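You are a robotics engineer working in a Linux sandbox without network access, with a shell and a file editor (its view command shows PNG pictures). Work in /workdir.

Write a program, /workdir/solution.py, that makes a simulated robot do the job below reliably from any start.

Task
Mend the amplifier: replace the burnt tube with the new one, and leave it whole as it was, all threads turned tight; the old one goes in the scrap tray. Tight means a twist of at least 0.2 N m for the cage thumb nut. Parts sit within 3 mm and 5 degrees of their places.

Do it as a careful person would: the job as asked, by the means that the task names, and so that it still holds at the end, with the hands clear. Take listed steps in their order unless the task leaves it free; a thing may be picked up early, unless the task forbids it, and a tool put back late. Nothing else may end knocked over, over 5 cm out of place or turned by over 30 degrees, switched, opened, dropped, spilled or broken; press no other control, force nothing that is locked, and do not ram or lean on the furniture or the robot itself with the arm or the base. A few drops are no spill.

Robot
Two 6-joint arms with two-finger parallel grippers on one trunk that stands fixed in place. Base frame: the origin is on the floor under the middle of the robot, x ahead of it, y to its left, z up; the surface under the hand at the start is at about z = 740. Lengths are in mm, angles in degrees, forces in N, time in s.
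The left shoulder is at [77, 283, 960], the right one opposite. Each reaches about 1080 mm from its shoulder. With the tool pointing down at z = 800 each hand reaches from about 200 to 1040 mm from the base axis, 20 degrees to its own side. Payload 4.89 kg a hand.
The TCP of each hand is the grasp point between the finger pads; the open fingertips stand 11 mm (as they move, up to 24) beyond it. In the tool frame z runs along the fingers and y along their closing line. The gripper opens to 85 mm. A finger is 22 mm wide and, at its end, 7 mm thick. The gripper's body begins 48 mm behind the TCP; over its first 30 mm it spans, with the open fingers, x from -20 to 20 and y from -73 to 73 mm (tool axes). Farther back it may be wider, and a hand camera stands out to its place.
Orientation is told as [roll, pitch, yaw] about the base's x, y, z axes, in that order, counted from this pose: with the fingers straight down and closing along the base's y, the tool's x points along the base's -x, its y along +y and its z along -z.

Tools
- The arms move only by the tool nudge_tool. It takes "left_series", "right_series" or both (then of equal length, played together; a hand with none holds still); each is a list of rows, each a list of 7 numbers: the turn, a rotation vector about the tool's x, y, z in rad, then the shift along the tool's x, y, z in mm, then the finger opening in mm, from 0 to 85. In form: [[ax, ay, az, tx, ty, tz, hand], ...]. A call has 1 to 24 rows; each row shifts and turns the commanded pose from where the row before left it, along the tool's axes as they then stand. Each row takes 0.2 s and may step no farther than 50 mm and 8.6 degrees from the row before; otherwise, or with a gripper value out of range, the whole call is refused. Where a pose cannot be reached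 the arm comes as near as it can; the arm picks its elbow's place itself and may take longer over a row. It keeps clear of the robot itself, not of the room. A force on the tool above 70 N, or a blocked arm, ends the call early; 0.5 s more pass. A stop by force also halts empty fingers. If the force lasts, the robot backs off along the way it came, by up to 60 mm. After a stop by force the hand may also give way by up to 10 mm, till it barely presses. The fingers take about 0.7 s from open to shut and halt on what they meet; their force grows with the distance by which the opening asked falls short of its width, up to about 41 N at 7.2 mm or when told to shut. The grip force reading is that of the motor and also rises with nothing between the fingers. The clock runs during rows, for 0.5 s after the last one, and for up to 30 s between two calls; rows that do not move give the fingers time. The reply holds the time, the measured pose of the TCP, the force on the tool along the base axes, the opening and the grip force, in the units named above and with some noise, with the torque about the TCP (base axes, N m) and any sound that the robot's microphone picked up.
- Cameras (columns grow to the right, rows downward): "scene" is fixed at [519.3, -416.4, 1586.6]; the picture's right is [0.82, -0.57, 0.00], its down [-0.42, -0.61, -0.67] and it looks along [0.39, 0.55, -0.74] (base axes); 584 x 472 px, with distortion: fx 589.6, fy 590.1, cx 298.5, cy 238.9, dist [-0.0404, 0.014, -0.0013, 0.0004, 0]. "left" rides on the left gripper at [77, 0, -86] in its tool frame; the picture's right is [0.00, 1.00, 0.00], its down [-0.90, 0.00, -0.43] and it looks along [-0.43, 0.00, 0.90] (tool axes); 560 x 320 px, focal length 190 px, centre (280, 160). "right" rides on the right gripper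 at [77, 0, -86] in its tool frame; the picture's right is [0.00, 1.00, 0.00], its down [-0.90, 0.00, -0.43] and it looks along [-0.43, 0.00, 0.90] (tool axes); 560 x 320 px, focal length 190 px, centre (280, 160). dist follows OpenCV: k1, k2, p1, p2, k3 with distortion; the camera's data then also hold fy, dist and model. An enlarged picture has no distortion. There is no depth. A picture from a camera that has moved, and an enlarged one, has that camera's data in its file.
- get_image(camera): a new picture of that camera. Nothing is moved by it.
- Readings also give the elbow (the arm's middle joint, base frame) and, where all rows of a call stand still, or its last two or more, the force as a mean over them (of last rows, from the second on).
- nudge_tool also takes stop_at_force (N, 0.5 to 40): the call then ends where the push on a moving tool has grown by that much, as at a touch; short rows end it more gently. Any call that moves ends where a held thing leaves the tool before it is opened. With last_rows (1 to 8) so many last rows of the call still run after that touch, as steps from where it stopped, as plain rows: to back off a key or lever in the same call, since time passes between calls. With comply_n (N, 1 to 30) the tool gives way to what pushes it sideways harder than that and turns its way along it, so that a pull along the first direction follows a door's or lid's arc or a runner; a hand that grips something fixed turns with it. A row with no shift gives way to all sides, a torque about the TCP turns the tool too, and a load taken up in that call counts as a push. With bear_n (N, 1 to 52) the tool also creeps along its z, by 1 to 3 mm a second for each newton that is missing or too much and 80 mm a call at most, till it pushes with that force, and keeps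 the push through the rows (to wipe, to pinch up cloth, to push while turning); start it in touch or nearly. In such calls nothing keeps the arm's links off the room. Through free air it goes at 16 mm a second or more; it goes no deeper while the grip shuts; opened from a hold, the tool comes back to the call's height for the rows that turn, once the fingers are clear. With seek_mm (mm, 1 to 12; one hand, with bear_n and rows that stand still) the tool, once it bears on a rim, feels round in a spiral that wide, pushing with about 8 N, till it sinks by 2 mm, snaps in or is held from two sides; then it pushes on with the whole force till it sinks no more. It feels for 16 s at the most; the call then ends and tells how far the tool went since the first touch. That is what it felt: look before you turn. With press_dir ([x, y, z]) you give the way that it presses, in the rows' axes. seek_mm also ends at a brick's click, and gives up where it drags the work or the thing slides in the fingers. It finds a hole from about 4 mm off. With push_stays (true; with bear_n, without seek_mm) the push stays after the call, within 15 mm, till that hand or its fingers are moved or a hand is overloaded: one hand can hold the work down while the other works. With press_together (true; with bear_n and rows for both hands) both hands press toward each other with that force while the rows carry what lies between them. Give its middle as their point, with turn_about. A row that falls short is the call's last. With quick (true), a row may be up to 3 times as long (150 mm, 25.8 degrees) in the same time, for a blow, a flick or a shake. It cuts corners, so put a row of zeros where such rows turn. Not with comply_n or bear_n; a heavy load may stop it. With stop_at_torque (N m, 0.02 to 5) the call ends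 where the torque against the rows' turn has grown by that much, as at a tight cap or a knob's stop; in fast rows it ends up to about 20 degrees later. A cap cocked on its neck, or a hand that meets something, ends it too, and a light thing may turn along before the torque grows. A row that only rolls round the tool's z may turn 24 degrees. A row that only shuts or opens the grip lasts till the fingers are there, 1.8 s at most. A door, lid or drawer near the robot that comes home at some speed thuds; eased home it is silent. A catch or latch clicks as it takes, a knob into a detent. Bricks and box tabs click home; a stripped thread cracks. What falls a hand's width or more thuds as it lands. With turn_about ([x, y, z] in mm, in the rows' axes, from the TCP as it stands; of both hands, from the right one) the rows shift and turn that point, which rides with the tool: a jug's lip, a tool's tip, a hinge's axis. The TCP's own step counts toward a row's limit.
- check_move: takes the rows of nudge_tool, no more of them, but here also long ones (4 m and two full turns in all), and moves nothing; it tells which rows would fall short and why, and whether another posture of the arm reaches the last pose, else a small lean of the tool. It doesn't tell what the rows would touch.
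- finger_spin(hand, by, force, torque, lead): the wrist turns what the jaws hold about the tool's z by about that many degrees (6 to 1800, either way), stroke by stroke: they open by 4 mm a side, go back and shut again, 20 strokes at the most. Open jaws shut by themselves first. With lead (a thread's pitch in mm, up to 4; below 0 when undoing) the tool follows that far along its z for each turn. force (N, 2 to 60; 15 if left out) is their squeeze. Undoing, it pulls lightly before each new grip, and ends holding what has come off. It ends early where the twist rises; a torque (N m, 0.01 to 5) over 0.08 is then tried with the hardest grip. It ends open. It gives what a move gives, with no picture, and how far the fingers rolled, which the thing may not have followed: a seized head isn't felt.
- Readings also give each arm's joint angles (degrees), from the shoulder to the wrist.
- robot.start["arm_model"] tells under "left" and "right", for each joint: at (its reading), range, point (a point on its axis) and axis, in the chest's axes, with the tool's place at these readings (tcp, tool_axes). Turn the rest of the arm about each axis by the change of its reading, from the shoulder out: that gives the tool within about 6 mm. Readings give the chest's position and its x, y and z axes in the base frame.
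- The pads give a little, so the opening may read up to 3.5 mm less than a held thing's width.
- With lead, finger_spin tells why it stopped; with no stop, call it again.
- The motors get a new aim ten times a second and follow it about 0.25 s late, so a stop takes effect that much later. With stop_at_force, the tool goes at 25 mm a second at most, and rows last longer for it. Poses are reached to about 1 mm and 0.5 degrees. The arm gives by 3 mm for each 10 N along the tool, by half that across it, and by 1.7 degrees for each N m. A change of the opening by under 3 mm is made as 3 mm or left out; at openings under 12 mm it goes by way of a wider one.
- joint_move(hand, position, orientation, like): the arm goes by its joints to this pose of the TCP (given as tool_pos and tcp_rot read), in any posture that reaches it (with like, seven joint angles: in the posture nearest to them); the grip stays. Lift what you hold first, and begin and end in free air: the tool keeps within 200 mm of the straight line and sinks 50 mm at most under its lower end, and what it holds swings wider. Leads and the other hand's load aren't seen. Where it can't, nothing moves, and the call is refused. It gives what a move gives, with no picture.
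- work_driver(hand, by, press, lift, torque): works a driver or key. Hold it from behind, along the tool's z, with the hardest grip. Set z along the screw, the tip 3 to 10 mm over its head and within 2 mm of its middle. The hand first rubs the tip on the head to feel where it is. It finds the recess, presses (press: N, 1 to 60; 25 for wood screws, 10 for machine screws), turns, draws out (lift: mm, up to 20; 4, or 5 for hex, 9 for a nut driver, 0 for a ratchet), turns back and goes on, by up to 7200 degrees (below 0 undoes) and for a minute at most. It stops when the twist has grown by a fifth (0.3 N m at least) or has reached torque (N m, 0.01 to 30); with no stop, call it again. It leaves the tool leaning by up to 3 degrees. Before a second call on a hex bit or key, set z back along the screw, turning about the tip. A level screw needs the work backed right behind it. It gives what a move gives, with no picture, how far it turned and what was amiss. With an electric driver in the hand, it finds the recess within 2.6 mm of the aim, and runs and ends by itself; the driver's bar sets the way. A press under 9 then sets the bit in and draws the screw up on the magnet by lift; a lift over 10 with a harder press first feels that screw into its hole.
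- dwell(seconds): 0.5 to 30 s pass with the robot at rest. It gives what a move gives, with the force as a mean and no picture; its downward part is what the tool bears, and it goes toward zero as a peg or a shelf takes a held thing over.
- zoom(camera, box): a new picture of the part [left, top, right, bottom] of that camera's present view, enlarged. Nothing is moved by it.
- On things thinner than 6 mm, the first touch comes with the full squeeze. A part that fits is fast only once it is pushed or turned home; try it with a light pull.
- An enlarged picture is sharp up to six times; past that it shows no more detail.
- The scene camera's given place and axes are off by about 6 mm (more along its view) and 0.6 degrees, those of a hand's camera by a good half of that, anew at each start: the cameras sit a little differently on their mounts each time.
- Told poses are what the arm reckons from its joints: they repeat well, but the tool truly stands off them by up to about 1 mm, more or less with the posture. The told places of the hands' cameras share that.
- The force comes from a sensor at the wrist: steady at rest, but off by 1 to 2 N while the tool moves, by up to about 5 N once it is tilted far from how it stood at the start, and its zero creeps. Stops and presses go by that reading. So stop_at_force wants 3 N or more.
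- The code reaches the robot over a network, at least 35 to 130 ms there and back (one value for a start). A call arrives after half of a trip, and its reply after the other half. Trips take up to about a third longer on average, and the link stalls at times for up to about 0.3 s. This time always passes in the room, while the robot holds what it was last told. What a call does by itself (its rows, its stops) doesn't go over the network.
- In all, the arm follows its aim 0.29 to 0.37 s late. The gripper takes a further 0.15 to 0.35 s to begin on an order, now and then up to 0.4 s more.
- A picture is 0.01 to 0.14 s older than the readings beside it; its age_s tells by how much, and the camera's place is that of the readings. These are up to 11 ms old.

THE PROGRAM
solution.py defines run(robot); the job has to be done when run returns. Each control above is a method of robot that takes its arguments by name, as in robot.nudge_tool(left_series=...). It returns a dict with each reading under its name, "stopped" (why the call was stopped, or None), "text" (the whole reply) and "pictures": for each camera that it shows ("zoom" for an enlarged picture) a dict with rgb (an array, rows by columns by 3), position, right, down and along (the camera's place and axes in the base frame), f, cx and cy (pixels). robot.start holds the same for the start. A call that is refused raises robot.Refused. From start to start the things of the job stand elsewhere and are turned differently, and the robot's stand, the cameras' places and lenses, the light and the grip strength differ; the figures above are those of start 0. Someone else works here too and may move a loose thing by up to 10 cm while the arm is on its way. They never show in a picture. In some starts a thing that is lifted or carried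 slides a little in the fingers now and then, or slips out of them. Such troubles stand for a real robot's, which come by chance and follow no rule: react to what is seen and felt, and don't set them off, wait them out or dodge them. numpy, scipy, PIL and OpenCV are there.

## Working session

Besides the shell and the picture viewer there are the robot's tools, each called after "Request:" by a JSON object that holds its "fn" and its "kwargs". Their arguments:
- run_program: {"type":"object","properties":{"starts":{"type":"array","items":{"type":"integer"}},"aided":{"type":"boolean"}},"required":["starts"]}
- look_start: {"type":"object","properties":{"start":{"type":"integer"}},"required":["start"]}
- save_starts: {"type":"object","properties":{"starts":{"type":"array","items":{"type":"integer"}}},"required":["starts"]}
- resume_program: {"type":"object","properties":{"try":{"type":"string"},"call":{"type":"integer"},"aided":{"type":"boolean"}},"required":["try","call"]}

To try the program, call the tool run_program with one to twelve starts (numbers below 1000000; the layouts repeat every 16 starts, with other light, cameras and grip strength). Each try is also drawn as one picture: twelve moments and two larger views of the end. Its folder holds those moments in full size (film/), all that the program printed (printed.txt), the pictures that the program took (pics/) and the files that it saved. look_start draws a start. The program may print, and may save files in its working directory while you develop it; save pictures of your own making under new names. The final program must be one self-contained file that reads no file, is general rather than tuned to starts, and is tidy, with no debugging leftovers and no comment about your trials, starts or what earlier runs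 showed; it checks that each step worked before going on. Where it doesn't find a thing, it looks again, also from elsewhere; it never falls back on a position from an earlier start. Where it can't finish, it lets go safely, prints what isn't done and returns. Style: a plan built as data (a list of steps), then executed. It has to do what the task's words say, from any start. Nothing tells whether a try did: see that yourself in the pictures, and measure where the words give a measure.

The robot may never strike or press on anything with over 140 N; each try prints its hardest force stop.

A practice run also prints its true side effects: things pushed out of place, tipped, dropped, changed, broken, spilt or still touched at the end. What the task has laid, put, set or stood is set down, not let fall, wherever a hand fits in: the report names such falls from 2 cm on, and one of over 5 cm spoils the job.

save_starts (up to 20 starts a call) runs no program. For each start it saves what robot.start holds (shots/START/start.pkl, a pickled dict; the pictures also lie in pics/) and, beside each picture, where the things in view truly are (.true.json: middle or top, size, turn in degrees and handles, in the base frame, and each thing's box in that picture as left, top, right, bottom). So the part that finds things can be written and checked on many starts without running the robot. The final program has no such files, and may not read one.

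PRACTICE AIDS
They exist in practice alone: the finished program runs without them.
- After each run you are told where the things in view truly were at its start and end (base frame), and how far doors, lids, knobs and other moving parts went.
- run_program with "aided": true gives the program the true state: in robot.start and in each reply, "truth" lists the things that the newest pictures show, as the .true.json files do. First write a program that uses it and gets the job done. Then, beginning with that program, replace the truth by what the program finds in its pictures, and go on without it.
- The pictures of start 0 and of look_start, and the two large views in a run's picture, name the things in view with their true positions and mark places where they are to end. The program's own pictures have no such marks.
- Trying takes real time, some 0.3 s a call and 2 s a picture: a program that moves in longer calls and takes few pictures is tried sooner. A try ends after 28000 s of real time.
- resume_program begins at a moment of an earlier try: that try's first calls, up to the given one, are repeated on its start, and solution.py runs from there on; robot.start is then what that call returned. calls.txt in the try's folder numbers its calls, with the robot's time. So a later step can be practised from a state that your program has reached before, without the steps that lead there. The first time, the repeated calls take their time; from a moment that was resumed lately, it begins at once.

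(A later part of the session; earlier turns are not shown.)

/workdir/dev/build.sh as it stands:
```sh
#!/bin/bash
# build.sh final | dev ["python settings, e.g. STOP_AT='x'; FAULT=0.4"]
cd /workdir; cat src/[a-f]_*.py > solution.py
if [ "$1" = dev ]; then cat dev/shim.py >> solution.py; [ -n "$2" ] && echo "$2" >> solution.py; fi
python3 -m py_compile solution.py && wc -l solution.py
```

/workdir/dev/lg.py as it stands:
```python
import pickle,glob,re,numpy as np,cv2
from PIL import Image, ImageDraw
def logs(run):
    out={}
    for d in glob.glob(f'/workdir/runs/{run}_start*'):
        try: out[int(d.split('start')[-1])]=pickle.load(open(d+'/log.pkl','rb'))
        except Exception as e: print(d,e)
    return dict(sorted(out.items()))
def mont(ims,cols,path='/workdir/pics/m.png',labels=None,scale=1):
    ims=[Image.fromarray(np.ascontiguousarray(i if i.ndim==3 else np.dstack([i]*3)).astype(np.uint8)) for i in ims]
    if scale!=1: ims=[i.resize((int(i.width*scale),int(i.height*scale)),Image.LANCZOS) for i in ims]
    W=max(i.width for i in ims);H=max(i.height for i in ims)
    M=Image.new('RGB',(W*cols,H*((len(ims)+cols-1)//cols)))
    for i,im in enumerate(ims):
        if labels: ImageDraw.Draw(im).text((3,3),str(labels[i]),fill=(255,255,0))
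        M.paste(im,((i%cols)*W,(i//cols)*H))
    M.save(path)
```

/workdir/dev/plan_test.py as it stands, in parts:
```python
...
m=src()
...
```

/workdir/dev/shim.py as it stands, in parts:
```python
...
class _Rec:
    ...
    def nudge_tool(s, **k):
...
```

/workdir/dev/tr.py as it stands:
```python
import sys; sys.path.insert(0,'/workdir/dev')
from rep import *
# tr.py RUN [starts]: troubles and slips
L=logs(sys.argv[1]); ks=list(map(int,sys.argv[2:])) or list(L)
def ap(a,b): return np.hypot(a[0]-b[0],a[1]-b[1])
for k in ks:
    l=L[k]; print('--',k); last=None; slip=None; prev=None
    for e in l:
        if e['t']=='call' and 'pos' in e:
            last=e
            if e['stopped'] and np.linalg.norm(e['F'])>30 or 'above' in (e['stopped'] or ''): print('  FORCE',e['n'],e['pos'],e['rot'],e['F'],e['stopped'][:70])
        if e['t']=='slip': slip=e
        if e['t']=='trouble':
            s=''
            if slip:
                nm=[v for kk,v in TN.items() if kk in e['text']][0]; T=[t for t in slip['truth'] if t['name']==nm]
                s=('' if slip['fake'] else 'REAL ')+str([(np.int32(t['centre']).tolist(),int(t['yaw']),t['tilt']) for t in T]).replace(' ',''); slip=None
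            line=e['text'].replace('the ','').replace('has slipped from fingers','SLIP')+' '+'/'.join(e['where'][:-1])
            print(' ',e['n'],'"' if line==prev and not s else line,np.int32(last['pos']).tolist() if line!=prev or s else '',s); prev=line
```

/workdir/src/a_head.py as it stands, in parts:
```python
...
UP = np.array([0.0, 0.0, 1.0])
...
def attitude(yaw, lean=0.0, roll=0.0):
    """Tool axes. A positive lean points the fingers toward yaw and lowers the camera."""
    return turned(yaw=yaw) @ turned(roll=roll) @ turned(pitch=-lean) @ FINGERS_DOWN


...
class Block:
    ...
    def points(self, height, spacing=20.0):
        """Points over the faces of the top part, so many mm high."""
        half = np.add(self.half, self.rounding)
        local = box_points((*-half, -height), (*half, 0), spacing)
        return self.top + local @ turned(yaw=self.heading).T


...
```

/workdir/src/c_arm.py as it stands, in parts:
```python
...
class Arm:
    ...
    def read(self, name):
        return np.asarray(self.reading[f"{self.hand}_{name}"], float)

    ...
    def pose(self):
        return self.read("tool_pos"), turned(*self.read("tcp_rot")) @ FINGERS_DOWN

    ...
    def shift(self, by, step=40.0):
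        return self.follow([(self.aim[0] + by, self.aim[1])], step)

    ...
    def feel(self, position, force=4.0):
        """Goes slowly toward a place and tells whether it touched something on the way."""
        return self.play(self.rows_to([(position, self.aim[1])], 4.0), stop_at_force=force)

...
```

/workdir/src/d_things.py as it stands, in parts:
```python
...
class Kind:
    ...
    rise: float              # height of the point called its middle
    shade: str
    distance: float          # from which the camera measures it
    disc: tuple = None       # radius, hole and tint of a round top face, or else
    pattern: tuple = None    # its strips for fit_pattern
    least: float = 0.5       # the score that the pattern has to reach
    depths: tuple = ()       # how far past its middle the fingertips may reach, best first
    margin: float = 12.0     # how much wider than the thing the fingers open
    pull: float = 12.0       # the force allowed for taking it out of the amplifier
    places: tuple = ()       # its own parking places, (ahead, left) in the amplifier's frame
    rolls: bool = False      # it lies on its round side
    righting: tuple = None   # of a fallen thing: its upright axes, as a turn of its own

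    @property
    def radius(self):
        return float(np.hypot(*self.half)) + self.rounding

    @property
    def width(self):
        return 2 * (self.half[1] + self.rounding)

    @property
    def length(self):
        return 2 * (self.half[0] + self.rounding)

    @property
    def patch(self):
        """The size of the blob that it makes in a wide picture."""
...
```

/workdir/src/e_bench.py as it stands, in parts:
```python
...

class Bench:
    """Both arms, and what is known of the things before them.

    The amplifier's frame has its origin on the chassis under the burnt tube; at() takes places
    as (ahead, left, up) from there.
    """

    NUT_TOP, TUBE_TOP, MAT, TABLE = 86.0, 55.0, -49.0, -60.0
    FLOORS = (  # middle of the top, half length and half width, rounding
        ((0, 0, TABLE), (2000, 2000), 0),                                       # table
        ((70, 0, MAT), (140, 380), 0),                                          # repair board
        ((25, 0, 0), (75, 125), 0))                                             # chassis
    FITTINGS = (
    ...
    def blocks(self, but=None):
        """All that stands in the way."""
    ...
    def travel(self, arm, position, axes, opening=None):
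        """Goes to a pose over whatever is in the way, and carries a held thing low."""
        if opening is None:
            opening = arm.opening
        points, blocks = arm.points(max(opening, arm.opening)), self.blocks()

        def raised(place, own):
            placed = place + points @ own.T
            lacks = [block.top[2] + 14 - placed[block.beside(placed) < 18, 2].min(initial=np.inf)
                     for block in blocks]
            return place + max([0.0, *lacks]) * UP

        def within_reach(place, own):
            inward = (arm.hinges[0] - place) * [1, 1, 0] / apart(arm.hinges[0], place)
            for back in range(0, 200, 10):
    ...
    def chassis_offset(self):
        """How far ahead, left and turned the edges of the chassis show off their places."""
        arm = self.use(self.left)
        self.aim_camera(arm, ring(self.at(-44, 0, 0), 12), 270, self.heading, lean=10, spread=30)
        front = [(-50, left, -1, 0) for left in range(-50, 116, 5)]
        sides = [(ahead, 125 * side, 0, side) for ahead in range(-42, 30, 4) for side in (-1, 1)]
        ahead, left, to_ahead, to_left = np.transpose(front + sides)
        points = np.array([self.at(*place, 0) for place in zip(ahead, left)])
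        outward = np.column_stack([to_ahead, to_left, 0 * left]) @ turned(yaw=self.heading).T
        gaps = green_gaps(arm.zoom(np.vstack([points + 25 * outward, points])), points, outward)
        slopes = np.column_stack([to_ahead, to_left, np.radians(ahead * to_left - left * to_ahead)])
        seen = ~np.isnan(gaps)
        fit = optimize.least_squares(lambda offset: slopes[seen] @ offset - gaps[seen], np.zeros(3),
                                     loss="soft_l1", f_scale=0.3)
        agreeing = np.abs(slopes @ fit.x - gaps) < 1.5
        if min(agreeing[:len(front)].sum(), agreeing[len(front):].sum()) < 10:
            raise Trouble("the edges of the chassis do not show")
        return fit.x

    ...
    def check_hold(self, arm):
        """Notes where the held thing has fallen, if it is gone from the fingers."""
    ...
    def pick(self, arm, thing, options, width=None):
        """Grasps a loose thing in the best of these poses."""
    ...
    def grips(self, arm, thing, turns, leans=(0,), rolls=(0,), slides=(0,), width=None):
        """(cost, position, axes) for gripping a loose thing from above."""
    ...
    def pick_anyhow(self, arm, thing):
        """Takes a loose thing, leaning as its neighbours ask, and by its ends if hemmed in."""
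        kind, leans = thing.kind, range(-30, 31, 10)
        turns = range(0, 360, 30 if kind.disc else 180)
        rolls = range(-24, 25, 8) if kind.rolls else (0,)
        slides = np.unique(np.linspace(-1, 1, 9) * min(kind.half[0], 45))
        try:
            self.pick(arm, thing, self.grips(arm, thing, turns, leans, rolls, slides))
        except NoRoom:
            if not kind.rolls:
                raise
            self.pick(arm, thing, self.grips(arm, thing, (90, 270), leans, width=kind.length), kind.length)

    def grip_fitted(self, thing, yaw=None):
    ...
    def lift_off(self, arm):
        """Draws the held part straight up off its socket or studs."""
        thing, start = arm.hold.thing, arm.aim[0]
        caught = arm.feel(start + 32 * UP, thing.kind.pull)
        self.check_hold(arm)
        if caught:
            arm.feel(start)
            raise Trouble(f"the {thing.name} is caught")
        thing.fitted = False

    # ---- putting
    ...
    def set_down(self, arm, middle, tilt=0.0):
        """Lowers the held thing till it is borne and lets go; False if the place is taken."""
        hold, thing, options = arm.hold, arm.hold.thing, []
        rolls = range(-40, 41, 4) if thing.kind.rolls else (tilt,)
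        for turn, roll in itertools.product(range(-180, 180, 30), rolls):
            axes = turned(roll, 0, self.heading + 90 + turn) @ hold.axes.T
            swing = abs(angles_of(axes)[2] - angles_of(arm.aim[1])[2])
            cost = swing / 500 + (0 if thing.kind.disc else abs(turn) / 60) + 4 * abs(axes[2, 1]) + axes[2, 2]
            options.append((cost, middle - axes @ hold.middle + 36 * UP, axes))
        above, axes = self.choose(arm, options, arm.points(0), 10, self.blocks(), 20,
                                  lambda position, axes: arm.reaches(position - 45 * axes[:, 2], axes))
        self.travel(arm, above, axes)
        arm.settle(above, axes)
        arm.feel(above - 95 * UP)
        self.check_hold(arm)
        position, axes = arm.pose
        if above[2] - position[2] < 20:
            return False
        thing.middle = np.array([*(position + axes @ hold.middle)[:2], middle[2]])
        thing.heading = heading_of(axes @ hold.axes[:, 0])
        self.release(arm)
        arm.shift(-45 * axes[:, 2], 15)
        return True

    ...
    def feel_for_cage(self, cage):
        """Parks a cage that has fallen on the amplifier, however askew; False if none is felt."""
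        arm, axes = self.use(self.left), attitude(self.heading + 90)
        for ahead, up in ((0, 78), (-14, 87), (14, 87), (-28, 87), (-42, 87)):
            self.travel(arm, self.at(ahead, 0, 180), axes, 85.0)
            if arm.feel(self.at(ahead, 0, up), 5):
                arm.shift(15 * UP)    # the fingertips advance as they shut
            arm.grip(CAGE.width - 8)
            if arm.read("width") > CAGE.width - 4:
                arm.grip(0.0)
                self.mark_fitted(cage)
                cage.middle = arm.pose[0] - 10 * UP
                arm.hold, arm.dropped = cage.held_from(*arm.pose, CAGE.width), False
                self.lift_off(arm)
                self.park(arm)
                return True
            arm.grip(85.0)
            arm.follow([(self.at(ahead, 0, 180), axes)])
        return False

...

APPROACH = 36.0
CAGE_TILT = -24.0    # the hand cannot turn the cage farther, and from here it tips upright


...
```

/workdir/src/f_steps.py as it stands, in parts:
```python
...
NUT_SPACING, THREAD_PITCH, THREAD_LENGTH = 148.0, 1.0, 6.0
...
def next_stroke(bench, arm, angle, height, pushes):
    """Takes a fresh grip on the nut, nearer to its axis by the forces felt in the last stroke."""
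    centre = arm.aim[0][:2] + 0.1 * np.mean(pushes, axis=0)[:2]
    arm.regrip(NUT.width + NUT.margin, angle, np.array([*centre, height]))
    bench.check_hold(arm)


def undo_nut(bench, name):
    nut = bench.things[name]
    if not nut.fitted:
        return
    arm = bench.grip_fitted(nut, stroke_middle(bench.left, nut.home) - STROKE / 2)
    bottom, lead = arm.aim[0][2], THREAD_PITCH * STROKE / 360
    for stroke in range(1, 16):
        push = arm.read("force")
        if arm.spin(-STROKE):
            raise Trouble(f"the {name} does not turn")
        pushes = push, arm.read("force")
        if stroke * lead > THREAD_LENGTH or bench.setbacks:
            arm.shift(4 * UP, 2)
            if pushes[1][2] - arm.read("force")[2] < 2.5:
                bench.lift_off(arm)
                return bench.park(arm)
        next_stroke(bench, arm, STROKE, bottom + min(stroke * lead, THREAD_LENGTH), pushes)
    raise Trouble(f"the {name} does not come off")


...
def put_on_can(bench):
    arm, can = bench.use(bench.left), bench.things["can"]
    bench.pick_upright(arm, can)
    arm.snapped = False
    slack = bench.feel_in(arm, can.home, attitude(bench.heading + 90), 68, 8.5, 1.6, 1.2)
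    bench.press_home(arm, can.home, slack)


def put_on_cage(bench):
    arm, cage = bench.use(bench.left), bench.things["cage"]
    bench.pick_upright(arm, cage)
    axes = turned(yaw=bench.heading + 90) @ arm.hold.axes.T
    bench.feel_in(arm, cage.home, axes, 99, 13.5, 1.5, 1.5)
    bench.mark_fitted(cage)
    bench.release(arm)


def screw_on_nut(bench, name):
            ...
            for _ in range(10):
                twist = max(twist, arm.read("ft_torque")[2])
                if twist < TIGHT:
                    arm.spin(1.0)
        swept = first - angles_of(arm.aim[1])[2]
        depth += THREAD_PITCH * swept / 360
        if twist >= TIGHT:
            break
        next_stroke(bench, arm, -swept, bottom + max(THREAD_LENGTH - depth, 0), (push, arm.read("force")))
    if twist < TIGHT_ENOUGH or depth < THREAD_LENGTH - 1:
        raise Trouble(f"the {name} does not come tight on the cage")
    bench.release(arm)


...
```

```bash
cd /workdir; python3 dev/rep.py 024 42 262 270 | cut -c1-230 | head -24; python3 dev/rep.py 024 38 240 244 | cut -c1-150 | head -12
```

```text
262 607.9 l [1] [830.4, 140.8, 910.1] [-1.2, -0.1, 89.8] F [2.2, 0.6, 7.1] T -0.08 w 68.3  
263 610.2 l [8, 12.0] [831.2, 140.5, 937.1] [-0.6, 0.2, 89.3] F [6.1, 0.5, -1.2] T -0.41 w 59.1  
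264 612.8 l [19] [780.1, 216.9, 915.4] [-3.2, 0.7, 89.3] F [7.5, 8.9, 5.9] T 0.38 w 26.0 stopped in row 10 (left hand): the held thing left the tool; 
   SLIP
       black tube cage [744.0, 228.0, 837.0] -43.0 16
       new tube [819.0, 141.0, 829.0] -142.0 0
       red screening can [819.0, 141.0, 833.0] -67.0 0
       cage thumb nut [844.0, 430.0, 757.0] 95.0 0
       cage thumb nut [846.0, 345.0, 757.0] 147.0 0
       burnt tube [962.0, -150.0, 766.0] 0.0 90
       amp scrap [960.0, -150.0, 755.0] -90.0 None
       amplifier chassis [842.0, 150.0, 818.0] -67.0 0
       amplifier repair board [940.0, 140.0, 751.0] -90.0 0
       tube amplifier leaflet [1193.0, 185.0, 873.0] -91.0 0
       scrap tray [960.0, -150.0, 765.0] -90.0 0
   TROUBLE the cage has slipped from the fingers gather/take_back/feel_for_cage/park/set_down/travel/check_hold
267 617.0 l [7] [781.5, 271.0, 919.0] [0.2, 12.1, 89.0] F [0.3, -0.3, 1.1] T 0.02 w 85.1  
268 618.0 l [2] [781.2, 274.3, 922.1] [0.2, 12.1, 89.0] F [0.9, -0.7, 0.8] T -0.01 w 85.1  
   measure CAGE [780.7 216.8 812.8] -> [array([839.86, 200.75, 812.78]), np.float64(-95.0), np.float64(0.28)] NONE ([744.0, 228.0, 837.0], -43.0, 16)
   measure CAGE_ON_SIDE [780.7 216.8 791.8] -> [array([834.26, 190.35, 791.78]), np.float64(-91.0), np.float64(0.19)] NONE ([744.0, 228.0, 837.0], -43.0, 16)
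270 622.9 l [17] [787.2, 216.7, 969.0] [-0.1, -0.1, -0.4] F [0.5, 0.5, -0.4] T 0.0 w 85.1  
   SLIP
   TROUBLE the cage has slipped from the fingers put_on_cage/feel_in/travel/check_hold
241 587.7 l [7] [844.0, 230.9, 982.2] [-0.1, 11.9, 89.6] F [-1.2, -0.8, 0.0] T -0.01 w 85.2  
   measure CAGE [844.  174.  872.2] -> [array([799.21, 145.19, 872.15]), np.float64(-16.5), np.float64(0.27)] NONE None
   measure CAGE_ON_SIDE [844.  174.  851.2] -> [array([788.81, 152.39, 851.15]), np.float64(-16.5), np.float64(0.32)] NONE None
243 592.8 l [17] [851.1, 173.3, 969.2] [0.2, -0.1, -0.1] F [-0.4, 0.4, 0.2] T -0.03 w 85.2  
   spots black [array([753., 220.])]
   spots black [array([742., 235.])]
```

```bash
cd /workdir; python3 - <<'E'
def sub(a,b):
    global s
    assert s.count(a)==1,a
    s=s.replace(a,b)
p='src/e_bench.py'; s=open(p).read()
sub("cage.middle = arm.pose[0] - 10 * UP\n","cage.middle = arm.pose[0] - 42 * UP    # one end may hang low\n")
sub("arm.feel(above - 95 * UP)","arm.feel(above - 140 * UP)")
sub('''        seen = ~np.isnan(gaps)
        fit = optimize.least_squares(lambda offset: slopes[seen] @ offset - gaps[seen], np.zeros(3),
''','''        fit = optimize.least_squares(lambda offset: np.nan_to_num(slopes @ offset - gaps), np.zeros(3),
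''')
open(p,'w').write(s)
E
python3 dev/rep.py 024 19 | awk '/== take off the screening/,/== lay/' | cut -c1-150 | grep -E "\[1\] |40\]"; cat > solution.py <<'E'
import numpy as np
def run(robot):
    r=robot.start; z0=r['left_tool_pos'][2]
    for i in range(16):
        r=robot.nudge_tool(left_series=[[0,0,0,0,0,-1.5,0],[0]*7])
        print(i,r['left_tool_pos'],r['left_force'],r['left_ft_torque'],[l for l in r['text'].split('\n') if l.startswith('heard')])
E
grep -n "" runs/024_start19/calls.txt | sed -n 128,136p | cut -c1-120
```

```text
133 344.5 l [1] [869.7, 190.1, 859.4] [0.0, -0.1, 89.9] F [2.4, 0.3, 0.5] T 0.0 w 28.1  
134 346.8 l [8, 40] [867.8, 189.8, 892.1] [0.4, -0.1, 89.9] F [-5.4, 0.3, -1.3] T 0.0 w 28.1  heard: pop
137 354.5 l [1] [734.3, 230.0, 797.8] [0.2, -0.2, 89.9] F [0.3, 0.1, 0.8] T 0.02 w 42.0  
141 364.7 l [1] [854.6, 189.7, 839.7] [0.3, -45.2, -0.4] F [-0.9, 2.3, -1.1] T -0.14 w 21.6  
142 367.0 l [8, 40] [854.4, 190.0, 870.8] [0.3, -45.2, -0.4] F [-0.5, 1.9, -1.6] T -0.16 w 21.6  heard: pop
145 376.4 l [1] [659.6, 62.1, 764.8] [-0.3, 44.6, 89.6] F [-1.1, -0.8, 1.6] T 0.1 w 30.0  
128:128 331.0 s zoom
129:129 335.8 s nudge_tool
130:130 335.9 s zoom
131:131 340.0 s nudge_tool
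132:132 342.5 s nudge_tool
133:133 344.5 s nudge_tool
134:134 346.8 s nudge_tool
135:135 350.3 s nudge_tool
136:136 353.2 s nudge_tool
```

Request:
{"fn": "resume_program", "kwargs": {"try": "024_start19", "call": 133, "aided": true}}

```text
start 19: the program ran to its end; ended at 362 s after 16 calls; force stops 0; side effects: amp can is still touched; picture: runs/025_start19/film.png
truly, at the start (base frame, mm): black tube cage middle [870.0, 190.0, 836.0], turned -90.0 degrees; new tube middle [829.0, 30.0, 762.0], turned -16.0 degrees; red screening can middle [870.0, 190.0, 833.0], turned -90.0 degrees; cage thumb nut middle [870.0, 264.0, 879.0], turned -90.0 degrees; cage thumb nut middle [870.0, 116.0, 879.0], turned -90.0 degrees; amp scrap top [960.0, -100.0, 755.0], turned -90.0 degrees
truly, at the end (base frame, mm): black tube cage middle [685.0, 426.0, 776.0], turned -90.0 degrees; new tube middle [830.0, 29.0, 762.0], turned -16.0 degrees; red screening can middle [870.0, 189.0, 861.0], turned -90.0 degrees; cage thumb nut middle [844.0, 480.0, 757.0], turned 158.0 degrees; cage thumb nut middle [844.0, 395.0, 757.0], turned 146.0 degrees; burnt tube middle [867.0, 190.0, 829.0], turned -90.0 degrees; amp scrap top [960.0, -100.0, 755.0], turned -90.0 degrees; amplifier chassis middle [892.0, 190.0, 818.0], turned -90.0 degrees; amplifier repair board middle [940.0, 190.0, 751.0], turned -90.0 degrees; tube amplifier leaflet middle [1191.0, 166.0, 873.0], turned -90.0 degrees; scrap tray middle [960.0, -100.0, 765.0], turned -90.0 degrees
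0 [869.9, 190.1, 859.4] [0.6, 0.4, -3.8] [-0.06, -0.02, 0.0] []
1 [869.9, 190.1, 859.4] [1.1, 2.6, -6.8] [0.0, -0.04, 0.0] []
2 [869.9, 190.1, 859.5] [-0.2, 0.6, -12.5] [-0.02, -0.04, 0.0] []
3 [870.0, 190.0, 859.6] [0.9, 2.7, -15.0] [0.03, 0.02, 0.0] []
4 [870.2, 189.6, 860.0] [2.2, 0.2, -19.0] [-0.04, 0.21, 0.04] []
5 [869.4, 190.4, 860.8] [0.8, 0.1, -19.9] [-0.04, 0.34, -0.02] []
6 [869.3, 189.5, 875.3] [-5.9, 0.1, 0.8] [-0.03, 0.19, 0.0] ['heard: pop']
7 [869.4, 189.3, 875.7] [-6.0, 1.0, -1.7] [-0.02, 0.14, 0.0] []
8 [869.4, 189.4, 877.3] [-5.8, 1.4, -1.6] [0.0, 0.21, -0.02] []
9 [869.5, 189.3, 878.8] [-6.7, 0.8, -1.9] [0.07, 0.15, -0.01] []
10 [869.7, 189.3, 880.0] [-6.4, 1.4, -2.2] [-0.01, 0.21, -0.02] []
11 [869.5, 189.3, 881.5] [-6.2, 1.1, -2.1] [0.04, 0.23, -0.02] []
12 [869.6, 189.1, 883.1] [-6.4, 1.2, -2.3] [0.03, 0.17, -0.02] []
13 [869.4, 189.2, 884.2] [-5.9, 1.0, -2.2] [0.04, 0.2, -0.02] []
14 [869.5, 189.2, 886.6] [-5.7, 1.4, -1.6] [-0.03, 0.13, -0.02] []
15 [869.6, 189.2, 887.9] [-5.1, 1.3, -1.6] [-0.02, 0.19, -0.02] []
```

```bash
cd /workdir; cat > solution.py <<'E'
import numpy as np
def run(robot):
    r=robot.nudge_tool(left_series=[[0,0,0,0,0,-32,0],[0]*7])
    print(r['left_tool_pos'],r['left_force'],r['left_ft_torque'],r['stopped'],[l for l in r['text'].split('\n') if l.startswith('heard')])
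    r=robot.nudge_tool(left_series=[[0,0,0,0,0,-25,0]]*2+[[0]*7])
    print([(t['name'],t.get('centre'),t['yaw']) for t in robot.get_image(camera='scene')['truth'] if 'chassis' in t['name']])
E
```

```text
(no output)
```

Request:
{"fn": "resume_program", "kwargs": {"try": "024_start19", "call": 133, "aided": true}}

```text
start 19: the program ran to its end; ended at 347 s after 3 calls; force stops 0; side effects: amp can is still touched; picture: runs/026_start19/film.png
truly, at the start (base frame, mm): black tube cage middle [870.0, 190.0, 836.0], turned -90.0 degrees; new tube middle [829.0, 30.0, 762.0], turned -16.0 degrees; red screening can middle [870.0, 190.0, 833.0], turned -90.0 degrees; cage thumb nut middle [870.0, 264.0, 879.0], turned -90.0 degrees; cage thumb nut middle [870.0, 116.0, 879.0], turned -90.0 degrees; amp scrap top [960.0, -100.0, 755.0], turned -90.0 degrees
truly, at the end (base frame, mm): black tube cage middle [685.0, 426.0, 776.0], turned -90.0 degrees; new tube middle [830.0, 29.0, 762.0], turned -16.0 degrees; red screening can middle [869.0, 190.0, 915.0], turned -90.0 degrees; cage thumb nut middle [844.0, 480.0, 757.0], turned 158.0 degrees; cage thumb nut middle [844.0, 395.0, 757.0], turned 146.0 degrees; burnt tube middle [868.0, 190.0, 829.0], turned -90.0 degrees; amp scrap top [960.0, -100.0, 755.0], turned -90.0 degrees; amplifier chassis middle [893.0, 190.0, 818.0], turned -90.0 degrees; amplifier repair board middle [940.0, 190.0, 751.0], turned -90.0 degrees; tube amplifier leaflet middle [1191.0, 166.0, 873.0], turned -90.0 degrees; scrap tray middle [960.0, -100.0, 765.0], turned -90.0 degrees
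[868.9, 189.9, 892.2] [-0.3, 0.5, 0.2] [-0.06, -0.03, -0.01] None ['heard: pop']
[('amplifier chassis', [893.0, 190.0, 818.0], -90.0)]
```

```bash
cd /workdir; sed -i 's/0,0,0,0,0,-32,0/0,0,0,0,0,-49,0/' solution.py
```

```text
(no output)
```

Request:
{"fn": "resume_program", "kwargs": {"try": "024_start19", "call": 133, "aided": true}}

```text
start 19: the program ran to its end; ended at 347 s after 3 calls; force stops 0; side effects: amp can is still touched; picture: runs/027_start19/film.png
truly, at the start (base frame, mm): black tube cage middle [870.0, 190.0, 836.0], turned -90.0 degrees; new tube middle [829.0, 30.0, 762.0], turned -16.0 degrees; red screening can middle [870.0, 190.0, 833.0], turned -90.0 degrees; cage thumb nut middle [870.0, 264.0, 879.0], turned -90.0 degrees; cage thumb nut middle [870.0, 116.0, 879.0], turned -90.0 degrees; amp scrap top [960.0, -100.0, 755.0], turned -90.0 degrees
truly, at the end (base frame, mm): black tube cage middle [685.0, 426.0, 776.0], turned -90.0 degrees; new tube middle [830.0, 29.0, 762.0], turned -16.0 degrees; red screening can middle [869.0, 189.0, 932.0], turned -90.0 degrees; cage thumb nut middle [844.0, 480.0, 757.0], turned 158.0 degrees; cage thumb nut middle [844.0, 395.0, 757.0], turned 146.0 degrees; burnt tube middle [868.0, 190.0, 829.0], turned -90.0 degrees; amp scrap top [960.0, -100.0, 755.0], turned -90.0 degrees; amplifier chassis middle [893.0, 190.0, 818.0], turned -90.0 degrees; amplifier repair board middle [940.0, 190.0, 751.0], turned -90.0 degrees; tube amplifier leaflet middle [1191.0, 166.0, 873.0], turned -90.0 degrees; scrap tray middle [960.0, -100.0, 765.0], turned -90.0 degrees
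[868.9, 189.5, 909.2] [-0.1, 0.6, 0.3] [-0.07, -0.02, -0.01] None ['heard: pop']
[('amplifier chassis', [893.0, 190.0, 818.0], -90.0)]
```

```bash
cd /workdir; python3 - <<'E'
def sub(a,b):
    global s
    assert s.count(a)==1,a
    s=s.replace(a,b)
p='src/e_bench.py'; s=open(p).read()
sub('''        """Draws the held part straight up off its socket or studs."""
        thing, start = arm.hold.thing, arm.aim[0]
        caught = arm.feel(start + 32 * UP, thing.kind.pull)
        self.check_hold(arm)
        if caught:
''','''        """Draws the held part straight up off its socket or studs.

        What is plugged in is pulled briskly, since a slow pull tips the light chassis.
        """
        thing, start, slack = arm.hold.thing, arm.aim[0], arm.read("force")
        stopped = arm.shift(32 * UP) if thing.kind.plugged else arm.feel(start + 32 * UP, 12)
        self.check_hold(arm)
        if stopped or slack[2] - arm.read("force")[2] > 18:
''')
open(p,'w').write(s)
p='src/d_things.py'; s=open(p).read()
sub("    pull: float = 12.0       # the force allowed for taking it out of the amplifier\n","    plugged: bool = False    # it is a push fit in the amplifier\n")
s=s.replace("pull=40","plugged=True")
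open(p,'w').write(s)
E
dev/build.sh dev; awk 'length>105{print FILENAME": "FNR": "length}' src/*.py
```

```text
1606 solution.py
src/e_bench.py: 349: 107
src/e_bench.py: 389: 110
src/f_steps.py: 188: 106
```

Request:
{"fn": "run_program", "kwargs": {"starts": [19,21,36,37,38,39], "aided": true}}

```text
start 19: the program ran to its end; ended at 721 s after 264 calls; force stops 0; side effects: none; picture: runs/028_start19/film.png
truly, at the start (base frame, mm): black tube cage middle [870.0, 190.0, 836.0], turned -90.0 degrees; new tube middle [829.0, 30.0, 762.0], turned -16.0 degrees; red screening can middle [870.0, 190.0, 833.0], turned -90.0 degrees; cage thumb nut middle [870.0, 264.0, 879.0], turned -90.0 degrees; cage thumb nut middle [870.0, 116.0, 879.0], turned -90.0 degrees; amp scrap top [960.0, -100.0, 755.0], turned -90.0 degrees
truly, at the end (base frame, mm): black tube cage middle [870.0, 191.0, 836.0], turned -90.0 degrees; new tube middle [869.0, 190.0, 829.0], turned 154.0 degrees; red screening can middle [869.0, 190.0, 833.0], turned -90.0 degrees; cage thumb nut middle [869.0, 264.0, 879.0], turned -153.0 degrees; cage thumb nut middle [869.0, 116.0, 879.0], turned -173.0 degrees; burnt tube middle [964.0, -100.0, 766.0], turned 0.0 degrees; amp scrap top [960.0, -100.0, 755.0], turned -90.0 degrees
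The amplifier is mended.

start 21: the program ran to its end; ended at 758 s after 282 calls; force stops 0; side effects: none; picture: runs/028_start21/film.png
truly, at the start (base frame, mm): black tube cage middle [870.0, 140.0, 836.0], turned -90.0 degrees; new tube middle [881.0, -19.0, 762.0], turned 11.0 degrees; red screening can middle [870.0, 140.0, 833.0], turned -90.0 degrees; cage thumb nut middle [870.0, 214.0, 879.0], turned -90.0 degrees; cage thumb nut middle [870.0, 66.0, 879.0], turned -90.0 degrees; amp scrap top [960.0, -150.0, 755.0], turned -90.0 degrees
truly, at the end (base frame, mm): black tube cage middle [868.0, 140.0, 836.0], turned -90.0 degrees; new tube middle [868.0, 140.0, 829.0], turned 165.0 degrees; red screening can middle [868.0, 140.0, 833.0], turned -90.0 degrees; cage thumb nut middle [868.0, 214.0, 879.0], turned 143.0 degrees; cage thumb nut middle [868.0, 66.0, 879.0], turned -163.0 degrees; burnt tube middle [959.0, -151.0, 766.0], turned 30.0 degrees; amp scrap top [960.0, -150.0, 755.0], turned -90.0 degrees
The amplifier is mended.

start 36: the program ran to its end; ended at 859 s after 344 calls; force stops 0; side effects: none; picture: runs/028_start36/film.png
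truly, at the start (base frame, mm): black tube cage middle [870.0, 140.0, 836.0], turned -90.0 degrees; new tube middle [808.0, -19.0, 762.0], turned 80.0 degrees; red screening can middle [870.0, 140.0, 833.0], turned -90.0 degrees; cage thumb nut middle [870.0, 214.0, 879.0], turned -90.0 degrees; cage thumb nut middle [870.0, 66.0, 879.0], turned -90.0 degrees; amp scrap top [951.0, -81.0, 755.0], turned -75.0 degrees
truly, at the end (base frame, mm): black tube cage middle [868.0, 139.0, 836.0], turned -90.0 degrees; new tube middle [868.0, 140.0, 829.0], turned -161.0 degrees; red screening can middle [868.0, 140.0, 833.0], turned -90.0 degrees; cage thumb nut middle [868.0, 214.0, 879.0], turned 143.0 degrees; cage thumb nut middle [867.0, 66.0, 879.0], turned 121.0 degrees; burnt tube middle [949.0, -80.0, 766.0], turned 1.0 degrees; amp scrap top [951.0, -81.0, 755.0], turned -75.0 degrees
put on the cage: the left hand did not get through
The amplifier is mended.

start 37: the program ran to its end; ended at 758 s after 287 calls; force stops 0; side effects: none; picture: runs/028_start37/film.png
truly, at the start (base frame, mm): black tube cage middle [870.0, 140.0, 836.0], turned -90.0 degrees; new tube middle [881.0, -19.0, 762.0], turned 11.0 degrees; red screening can middle [870.0, 140.0, 833.0], turned -90.0 degrees; cage thumb nut middle [870.0, 214.0, 879.0], turned -90.0 degrees; cage thumb nut middle [870.0, 66.0, 879.0], turned -90.0 degrees; amp scrap top [960.0, -150.0, 755.0], turned -90.0 degrees
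truly, at the end (base frame, mm): black tube cage middle [869.0, 141.0, 836.0], turned -90.0 degrees; new tube middle [869.0, 140.0, 829.0], turned 164.0 degrees; red screening can middle [869.0, 140.0, 833.0], turned -90.0 degrees; cage thumb nut middle [869.0, 214.0, 879.0], turned -157.0 degrees; cage thumb nut middle [869.0, 66.0, 879.0], turned 130.0 degrees; burnt tube middle [956.0, -151.0, 766.0], turned 0.0 degrees; amp scrap top [960.0, -150.0, 755.0], turned -90.0 degrees
take off the cage: the cage has slipped from the fingers
The amplifier is mended.

start 38: the program ran to its end; ended at 801 s after 308 calls; force stops 0; side effects: none; picture: runs/028_start38/film.png
truly, at the start (base frame, mm): black tube cage middle [870.0, 140.0, 836.0], turned -90.0 degrees; new tube middle [835.0, -17.0, 762.0], turned -33.0 degrees; red screening can middle [870.0, 140.0, 833.0], turned -90.0 degrees; cage thumb nut middle [870.0, 214.0, 879.0], turned -90.0 degrees; cage thumb nut middle [870.0, 66.0, 879.0], turned -90.0 degrees; amp scrap top [960.0, -150.0, 755.0], turned -90.0 degrees
truly, at the end (base frame, mm): black tube cage middle [869.0, 140.0, 836.0], turned -91.0 degrees; new tube middle [869.0, 140.0, 829.0], turned 168.0 degrees; red screening can middle [869.0, 140.0, 833.0], turned -90.0 degrees; cage thumb nut middle [869.0, 214.0, 879.0], turned -160.0 degrees; cage thumb nut middle [869.0, 66.0, 879.0], turned 124.0 degrees; burnt tube middle [955.0, -151.0, 765.0], turned -1.0 degrees; amp scrap top [960.0, -150.0, 755.0], turned -90.0 degrees
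The amplifier is mended.

start 39: the program ran to its end; ended at 744 s after 286 calls; force stops 0; side effects: none; picture: runs/028_start39/film.png
truly, at the start (base frame, mm): black tube cage middle [870.0, 140.0, 836.0], turned -90.0 degrees; new tube middle [783.0, -3.0, 751.0], turned -92.0 degrees; red screening can middle [870.0, 140.0, 833.0], turned -90.0 degrees; cage thumb nut middle [870.0, 214.0, 879.0], turned -90.0 degrees; cage thumb nut middle [870.0, 66.0, 879.0], turned -90.0 degrees; amp scrap top [960.0, -150.0, 755.0], turned -90.0 degrees
truly, at the end (base frame, mm): black tube cage middle [869.0, 140.0, 836.0], turned -90.0 degrees; new tube middle [869.0, 140.0, 829.0], turned 164.0 degrees; red screening can middle [869.0, 140.0, 833.0], turned -90.0 degrees; cage thumb nut middle [869.0, 214.0, 879.0], turned -155.0 degrees; cage thumb nut middle [868.0, 66.0, 879.0], turned 129.0 degrees; burnt tube middle [959.0, -151.0, 766.0], turned 0.0 degrees; amp scrap top [960.0, -150.0, 755.0], turned -90.0 degrees
The amplifier is mended.
```

```bash
cd /workdir; python3 dev/tr.py 028 36 37| cut -c1-180; n=$(python3 dev/tr.py 028 36 | awk '/did not get/{print $1}'); python3 dev/rep.py 028 36 $((n-9)) $((n+6)) | cut -c1-220 | grep -v "^       "; python3 dev/rep.py 028 36 | grep "^=="; python3 - <<'E'
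import sys; sys.path.insert(0,'/workdir/dev')
from rep import *
for run in ('021','022','028'):
  for k,l in logs(run).items():
    st=[e for e in l if e['t']=='step']; d={a['what']:b['n']-a['n'] for a,b in zip(st,st[1:])}
    if 'put on the cage' in d: print(k,[d.get(w) for w in('plug in the new tube','put on the screening can','put on the cage')],end=' ')
  print()
E
```

```text
-- 36
  210 left hand did not get through put_on_cage/feel_in [865, 138, 991] 
-- 37
  117 cage SLIP take_off/park/set_down/travel [685, 369, 843] REAL [([693,356,776],-94,0)]
201 513.1 l [4] [866.3, 137.4, 895.7] [-0.2, 0.0, 90.2] F [-0.4, -0.1, -0.1] T -0.02 w 42.0  
== check the amplifier's place 513.1
202 517.3 l [17] [912.3, 137.8, 998.2] [0.0, -10.0, 0.2] F [-0.1, -0.5, -0.2] T 0.02 w 85.2  
== put on the cage 517.3
204 521.7 l [17] [741.1, 369.3, 882.8] [0.0, 11.9, 0.1] F [-0.4, 0.4, 1.3] T 0.01 w 85.2  
   measure CAGE [684.4 369.1 813.1] -> [array([684.41, 367.5 , 813.14]), np.float64(-90.0), np.float64(0.75)] ok ([685.0, 369.0, 776.0], -90.0, 0)
   measure CAGE_ON_SIDE [684.4 369.1 792.1] -> [array([692.41, 358.7 , 792.14]), np.float64(-90.5), np.float64(0.4)] ok ([685.0, 369.0, 776.0], -90.0, 0)
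206 526.7 l [17] [684.2, 367.5, 844.3] [-0.1, -0.2, 89.9] F [0.2, -0.1, 0.4] T 0.0 w 76.5  
207 529.2 l [9, 5] [684.0, 367.3, 808.3] [-0.1, -0.2, 89.9] F [0.0, 0.0, 0.3] T 0.01 w 76.5  
208 531.5 l [1] [683.8, 367.3, 808.3] [-0.1, -0.2, 89.9] F [-0.3, -0.3, 0.6] T 0.05 w 52.0  
209 536.5 l [21] [861.8, 142.1, 969.0] [1.4, -1.3, 91.4] F [-11.9, 10.9, 3.0] T 0.7 w 52.0  
210 537.6 l [2] [865.7, 138.2, 991.9] [-0.2, 0.0, 90.0] F [-0.1, 0.1, -1.7] T -0.01 w 52.0  
   TROUBLE the left hand did not get through put_on_cage/feel_in/travel
211 542.4 l [20] [680.9, 367.1, 844.6] [-0.2, -0.1, 90.0] F [0.0, 0.1, -1.6] T -0.01 w 52.0  
212 544.5 l [24, 4.0] [680.8, 367.3, 824.8] [-0.1, -0.1, 90.0] F [-0.1, 0.3, -1.5] T -0.01 w 52.0 stopped in row 7 (left hand): the force on the tool changed  
213 546.6 l [7] [616.3, 368.3, 843.9] [-0.1, -0.3, 90.0] F [-0.1, 0.0, -1.8] T -0.01 w 52.0  
214 548.7 l [24, 4.0] [616.7, 367.9, 824.5] [-0.1, -0.3, 90.0] F [-0.2, 0.1, -1.6] T 0.0 w 52.0 stopped in row 7 (left hand): the force on the tool changed  
215 551.4 l [10] [680.1, 487.9, 844.7] [-0.1, -0.3, 90.0] F [-0.1, -0.3, -1.9] T -0.01 w 52.0  
216 553.5 l [24, 4.0] [680.6, 487.8, 823.8] [-0.1, -0.2, 90.0] F [-0.1, -0.1, -0.6] T 0.0 w 52.0 stopped in row 8 (left hand): the force on the tool changed  
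== measure the amplifier 0
== note the edges of the chassis 38.5
== find the tray and the new tube 41.4
== undo the left nut 98.8
== undo the right nut 205.6
== take off the cage 310.0
== take off the screening can 331.8
== pull the burnt tube 351.4
== lay the burnt tube in the scrap tray 372.0
== fetch the new tube 412.1
== check the amplifier's place 433.9
== plug in the new tube 446.8
== check the amplifier's place 479.4
== put on the screening can 482.4
== check the amplifier's place 513.1
== put on the cage 517.3
== tighten the right nut 639.8
== tighten the left nut 750.8
== withdraw the hands 853.1
18 [14, 15, 10] 19 [14, 15, 9] 21 [21, 16, 9] 26 [17, 14, 10] 28 [13, 15, 10] 29 [14, 16, 9] 31 [15, 15, 9] 
16 [15, 14, 106] 17 [18, 13, 11] 20 [22, 15, 34] 22 [15, 16, 10] 23 [14, 14, 61] 24 [13, 15, 9] 25 [18, 14, 50] 27 [16, 13, 9] 30 [15, 14, 9] 44 [14, 14, 10] 45 [14, 15, 57] 47 [16, 15, 10] 
19 [15, 15, 10] 21 [13, 16, 10] 36 [16, 15, 67] 37 [15, 16, 9] 38 [14, 15, 14] 39 [14, 16, 10] 
```

```bash
cd /workdir; python3 - <<'E'
def sub(a,b):
    global s
    assert s.count(a)==1,a
    s=s.replace(a,b)
p='src/d_things.py'; s=open(p).read()
sub('''    @property
    def patch(self):''','''    @property
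    def sag(self):
        """How much lower than reckoned it may hang, once it has slid in the fingers."""
        return max(self.depths[0], 14)

    @property
    def patch(self):''')
open(p,'w').write(s)
p='src/e_bench.py'; s=open(p).read()
sub('''        points, blocks = arm.points(max(opening, arm.opening)), self.blocks()
''','''        points, blocks = arm.points(max(opening, arm.opening)), self.blocks()
        gap = arm.hold.thing.kind.sag if arm.hold else 14
''')
sub("block.top[2] + 14 - placed","block.top[2] + gap - placed")
sub("        if above[2] - position[2] < 20:\n","        if position[2] - (above[2] - 36) > thing.kind.sag + 2:\n")
sub('''            self.pick(arm, thing, self.grips(arm, thing, (90, 270), leans, width=kind.length), kind.length)
''','''            by_ends = self.grips(arm, thing, (90, 270), leans, width=kind.length)
            self.pick(arm, thing, by_ends, kind.length)
''')
sub('''            cost = swing / 500 + (0 if thing.kind.disc else abs(turn) / 60) + 4 * abs(axes[2, 1]) + axes[2, 2]
''','''            askew = 0 if thing.kind.disc else abs(turn)
            cost = swing / 500 + askew / 60 + 4 * abs(axes[2, 1]) + axes[2, 2]
''')
# constants belong above the class that uses them
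a=s.index("\n\nAPPROACH = 36.0"); tail=s[a:]; s=s[:a]
sub("class Bench:\n",tail.strip("\n")+"\n\n\nclass Bench:\n")
open(p,'w').write(s)
p='src/f_steps.py'; s=open(p).read()
sub("attitude(bench.heading + 90), 68, 8.5","attitude(bench.heading + 90), 80, 8.5")
sub("axes, 99, 13.5","axes, 110, 13.5")
sub('''        next_stroke(bench, arm, -swept, bottom + max(THREAD_LENGTH - depth, 0), (push, arm.read("force")))
''','''        pushes = push, arm.read("force")
        next_stroke(bench, arm, -swept, bottom + max(THREAD_LENGTH - depth, 0), pushes)
''')
open(p,'w').write(s)
E
dev/build.sh final; python3 - <<'E'
import re
s=open('/workdir/solution.py').read()
print('long',[i+1 for i,l in enumerate(s.split('\n')) if len(l)>105])
print('blank runs',[(s[:m.start()].count('\n')+1,len(m.group())) for m in re.finditer(r'\n{4,}',s)], [s[:m.start()].count('\n')+1 for m in re.finditer(r'[^\n]\n\n# -----',s)])
names=re.findall(r'def (\w+)',s)+re.findall(r'^([A-Z_]+) =',s,re.M)+re.findall(r'self\.(\w+)',s)
print('unused',[n for n in set(names) if len(re.findall(r'\b'+n+r'\b',s))<2])
E
python3 -m pyflakes solution.py 2>&1 | head; timeout 500 python3 dev/plan_test.py > /tmp/pt.txt; grep -c "ok True False" /tmp/pt.txt; grep -c -E "unreachable|TROUBLE" /tmp/pt.txt; grep -n -B3 -A14 "^APPROACH" solution.py
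```

```text
1498 solution.py
long []
blank runs [(485, 4)] [1251]
unused ['run']
python3.13: No module named pyflakes
54
0
622-
623-# ---------------------------------------------------------------------------- the bench
624-
625:APPROACH = 36.0
626-CAGE_TILT = -24.0    # the hand cannot turn the cage farther, and from here it tips upright
627-
628-
629-def slanted_grip(point, axes):
630-    """Where the hand holds a round thing at 45 degrees, so that it can both stand and lie."""
631-    return point - 21.5 * axes[:, 2]
632-
633-
634-class Bench:
635-    """Both arms, and what is known of the things before them.
636-
637-    The amplifier's frame has its origin on the chassis under the burnt tube; at() takes places
638-    as (ahead, left, up) from there.
639-    """
```

```bash
cd /workdir; python3 - <<'E'
import glob
fs=sorted(glob.glob('src/[a-f]_*.py'))
for i,f in enumerate(fs):
    s=open(f).read().strip('\n')+'\n'
    open(f,'w').write(('\n\n' if i else '')+s)
p='src/e_bench.py'; s=open(p).read()
s=s.replace("APPROACH = 36.0\n","APPROACH = 36.0      # the last stretch toward a thing or a parking place is gone by feel\n")
for a,b in (("middle - axes @ hold.middle + 36 * UP","middle - axes @ hold.middle + APPROACH * UP"),("(above[2] - 36)","(above[2] - APPROACH)")):
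    assert s.count(a)==1; s=s.replace(a,b)
open(p,'w').write(s)
E
dev/build.sh final; cp solution.py final_v1.py; grep -n -i -E "truth|pickle|open\(|sleep|start [0-9]|trial" solution.py
```

```text
1498 solution.py
477:                trial = View(view.picture, view.tool_axes, guess[:6], self.gains)
479:                errors.append((trial.project(guess[6:].reshape(-1, 3)[number]) - pixel) * scale)
```

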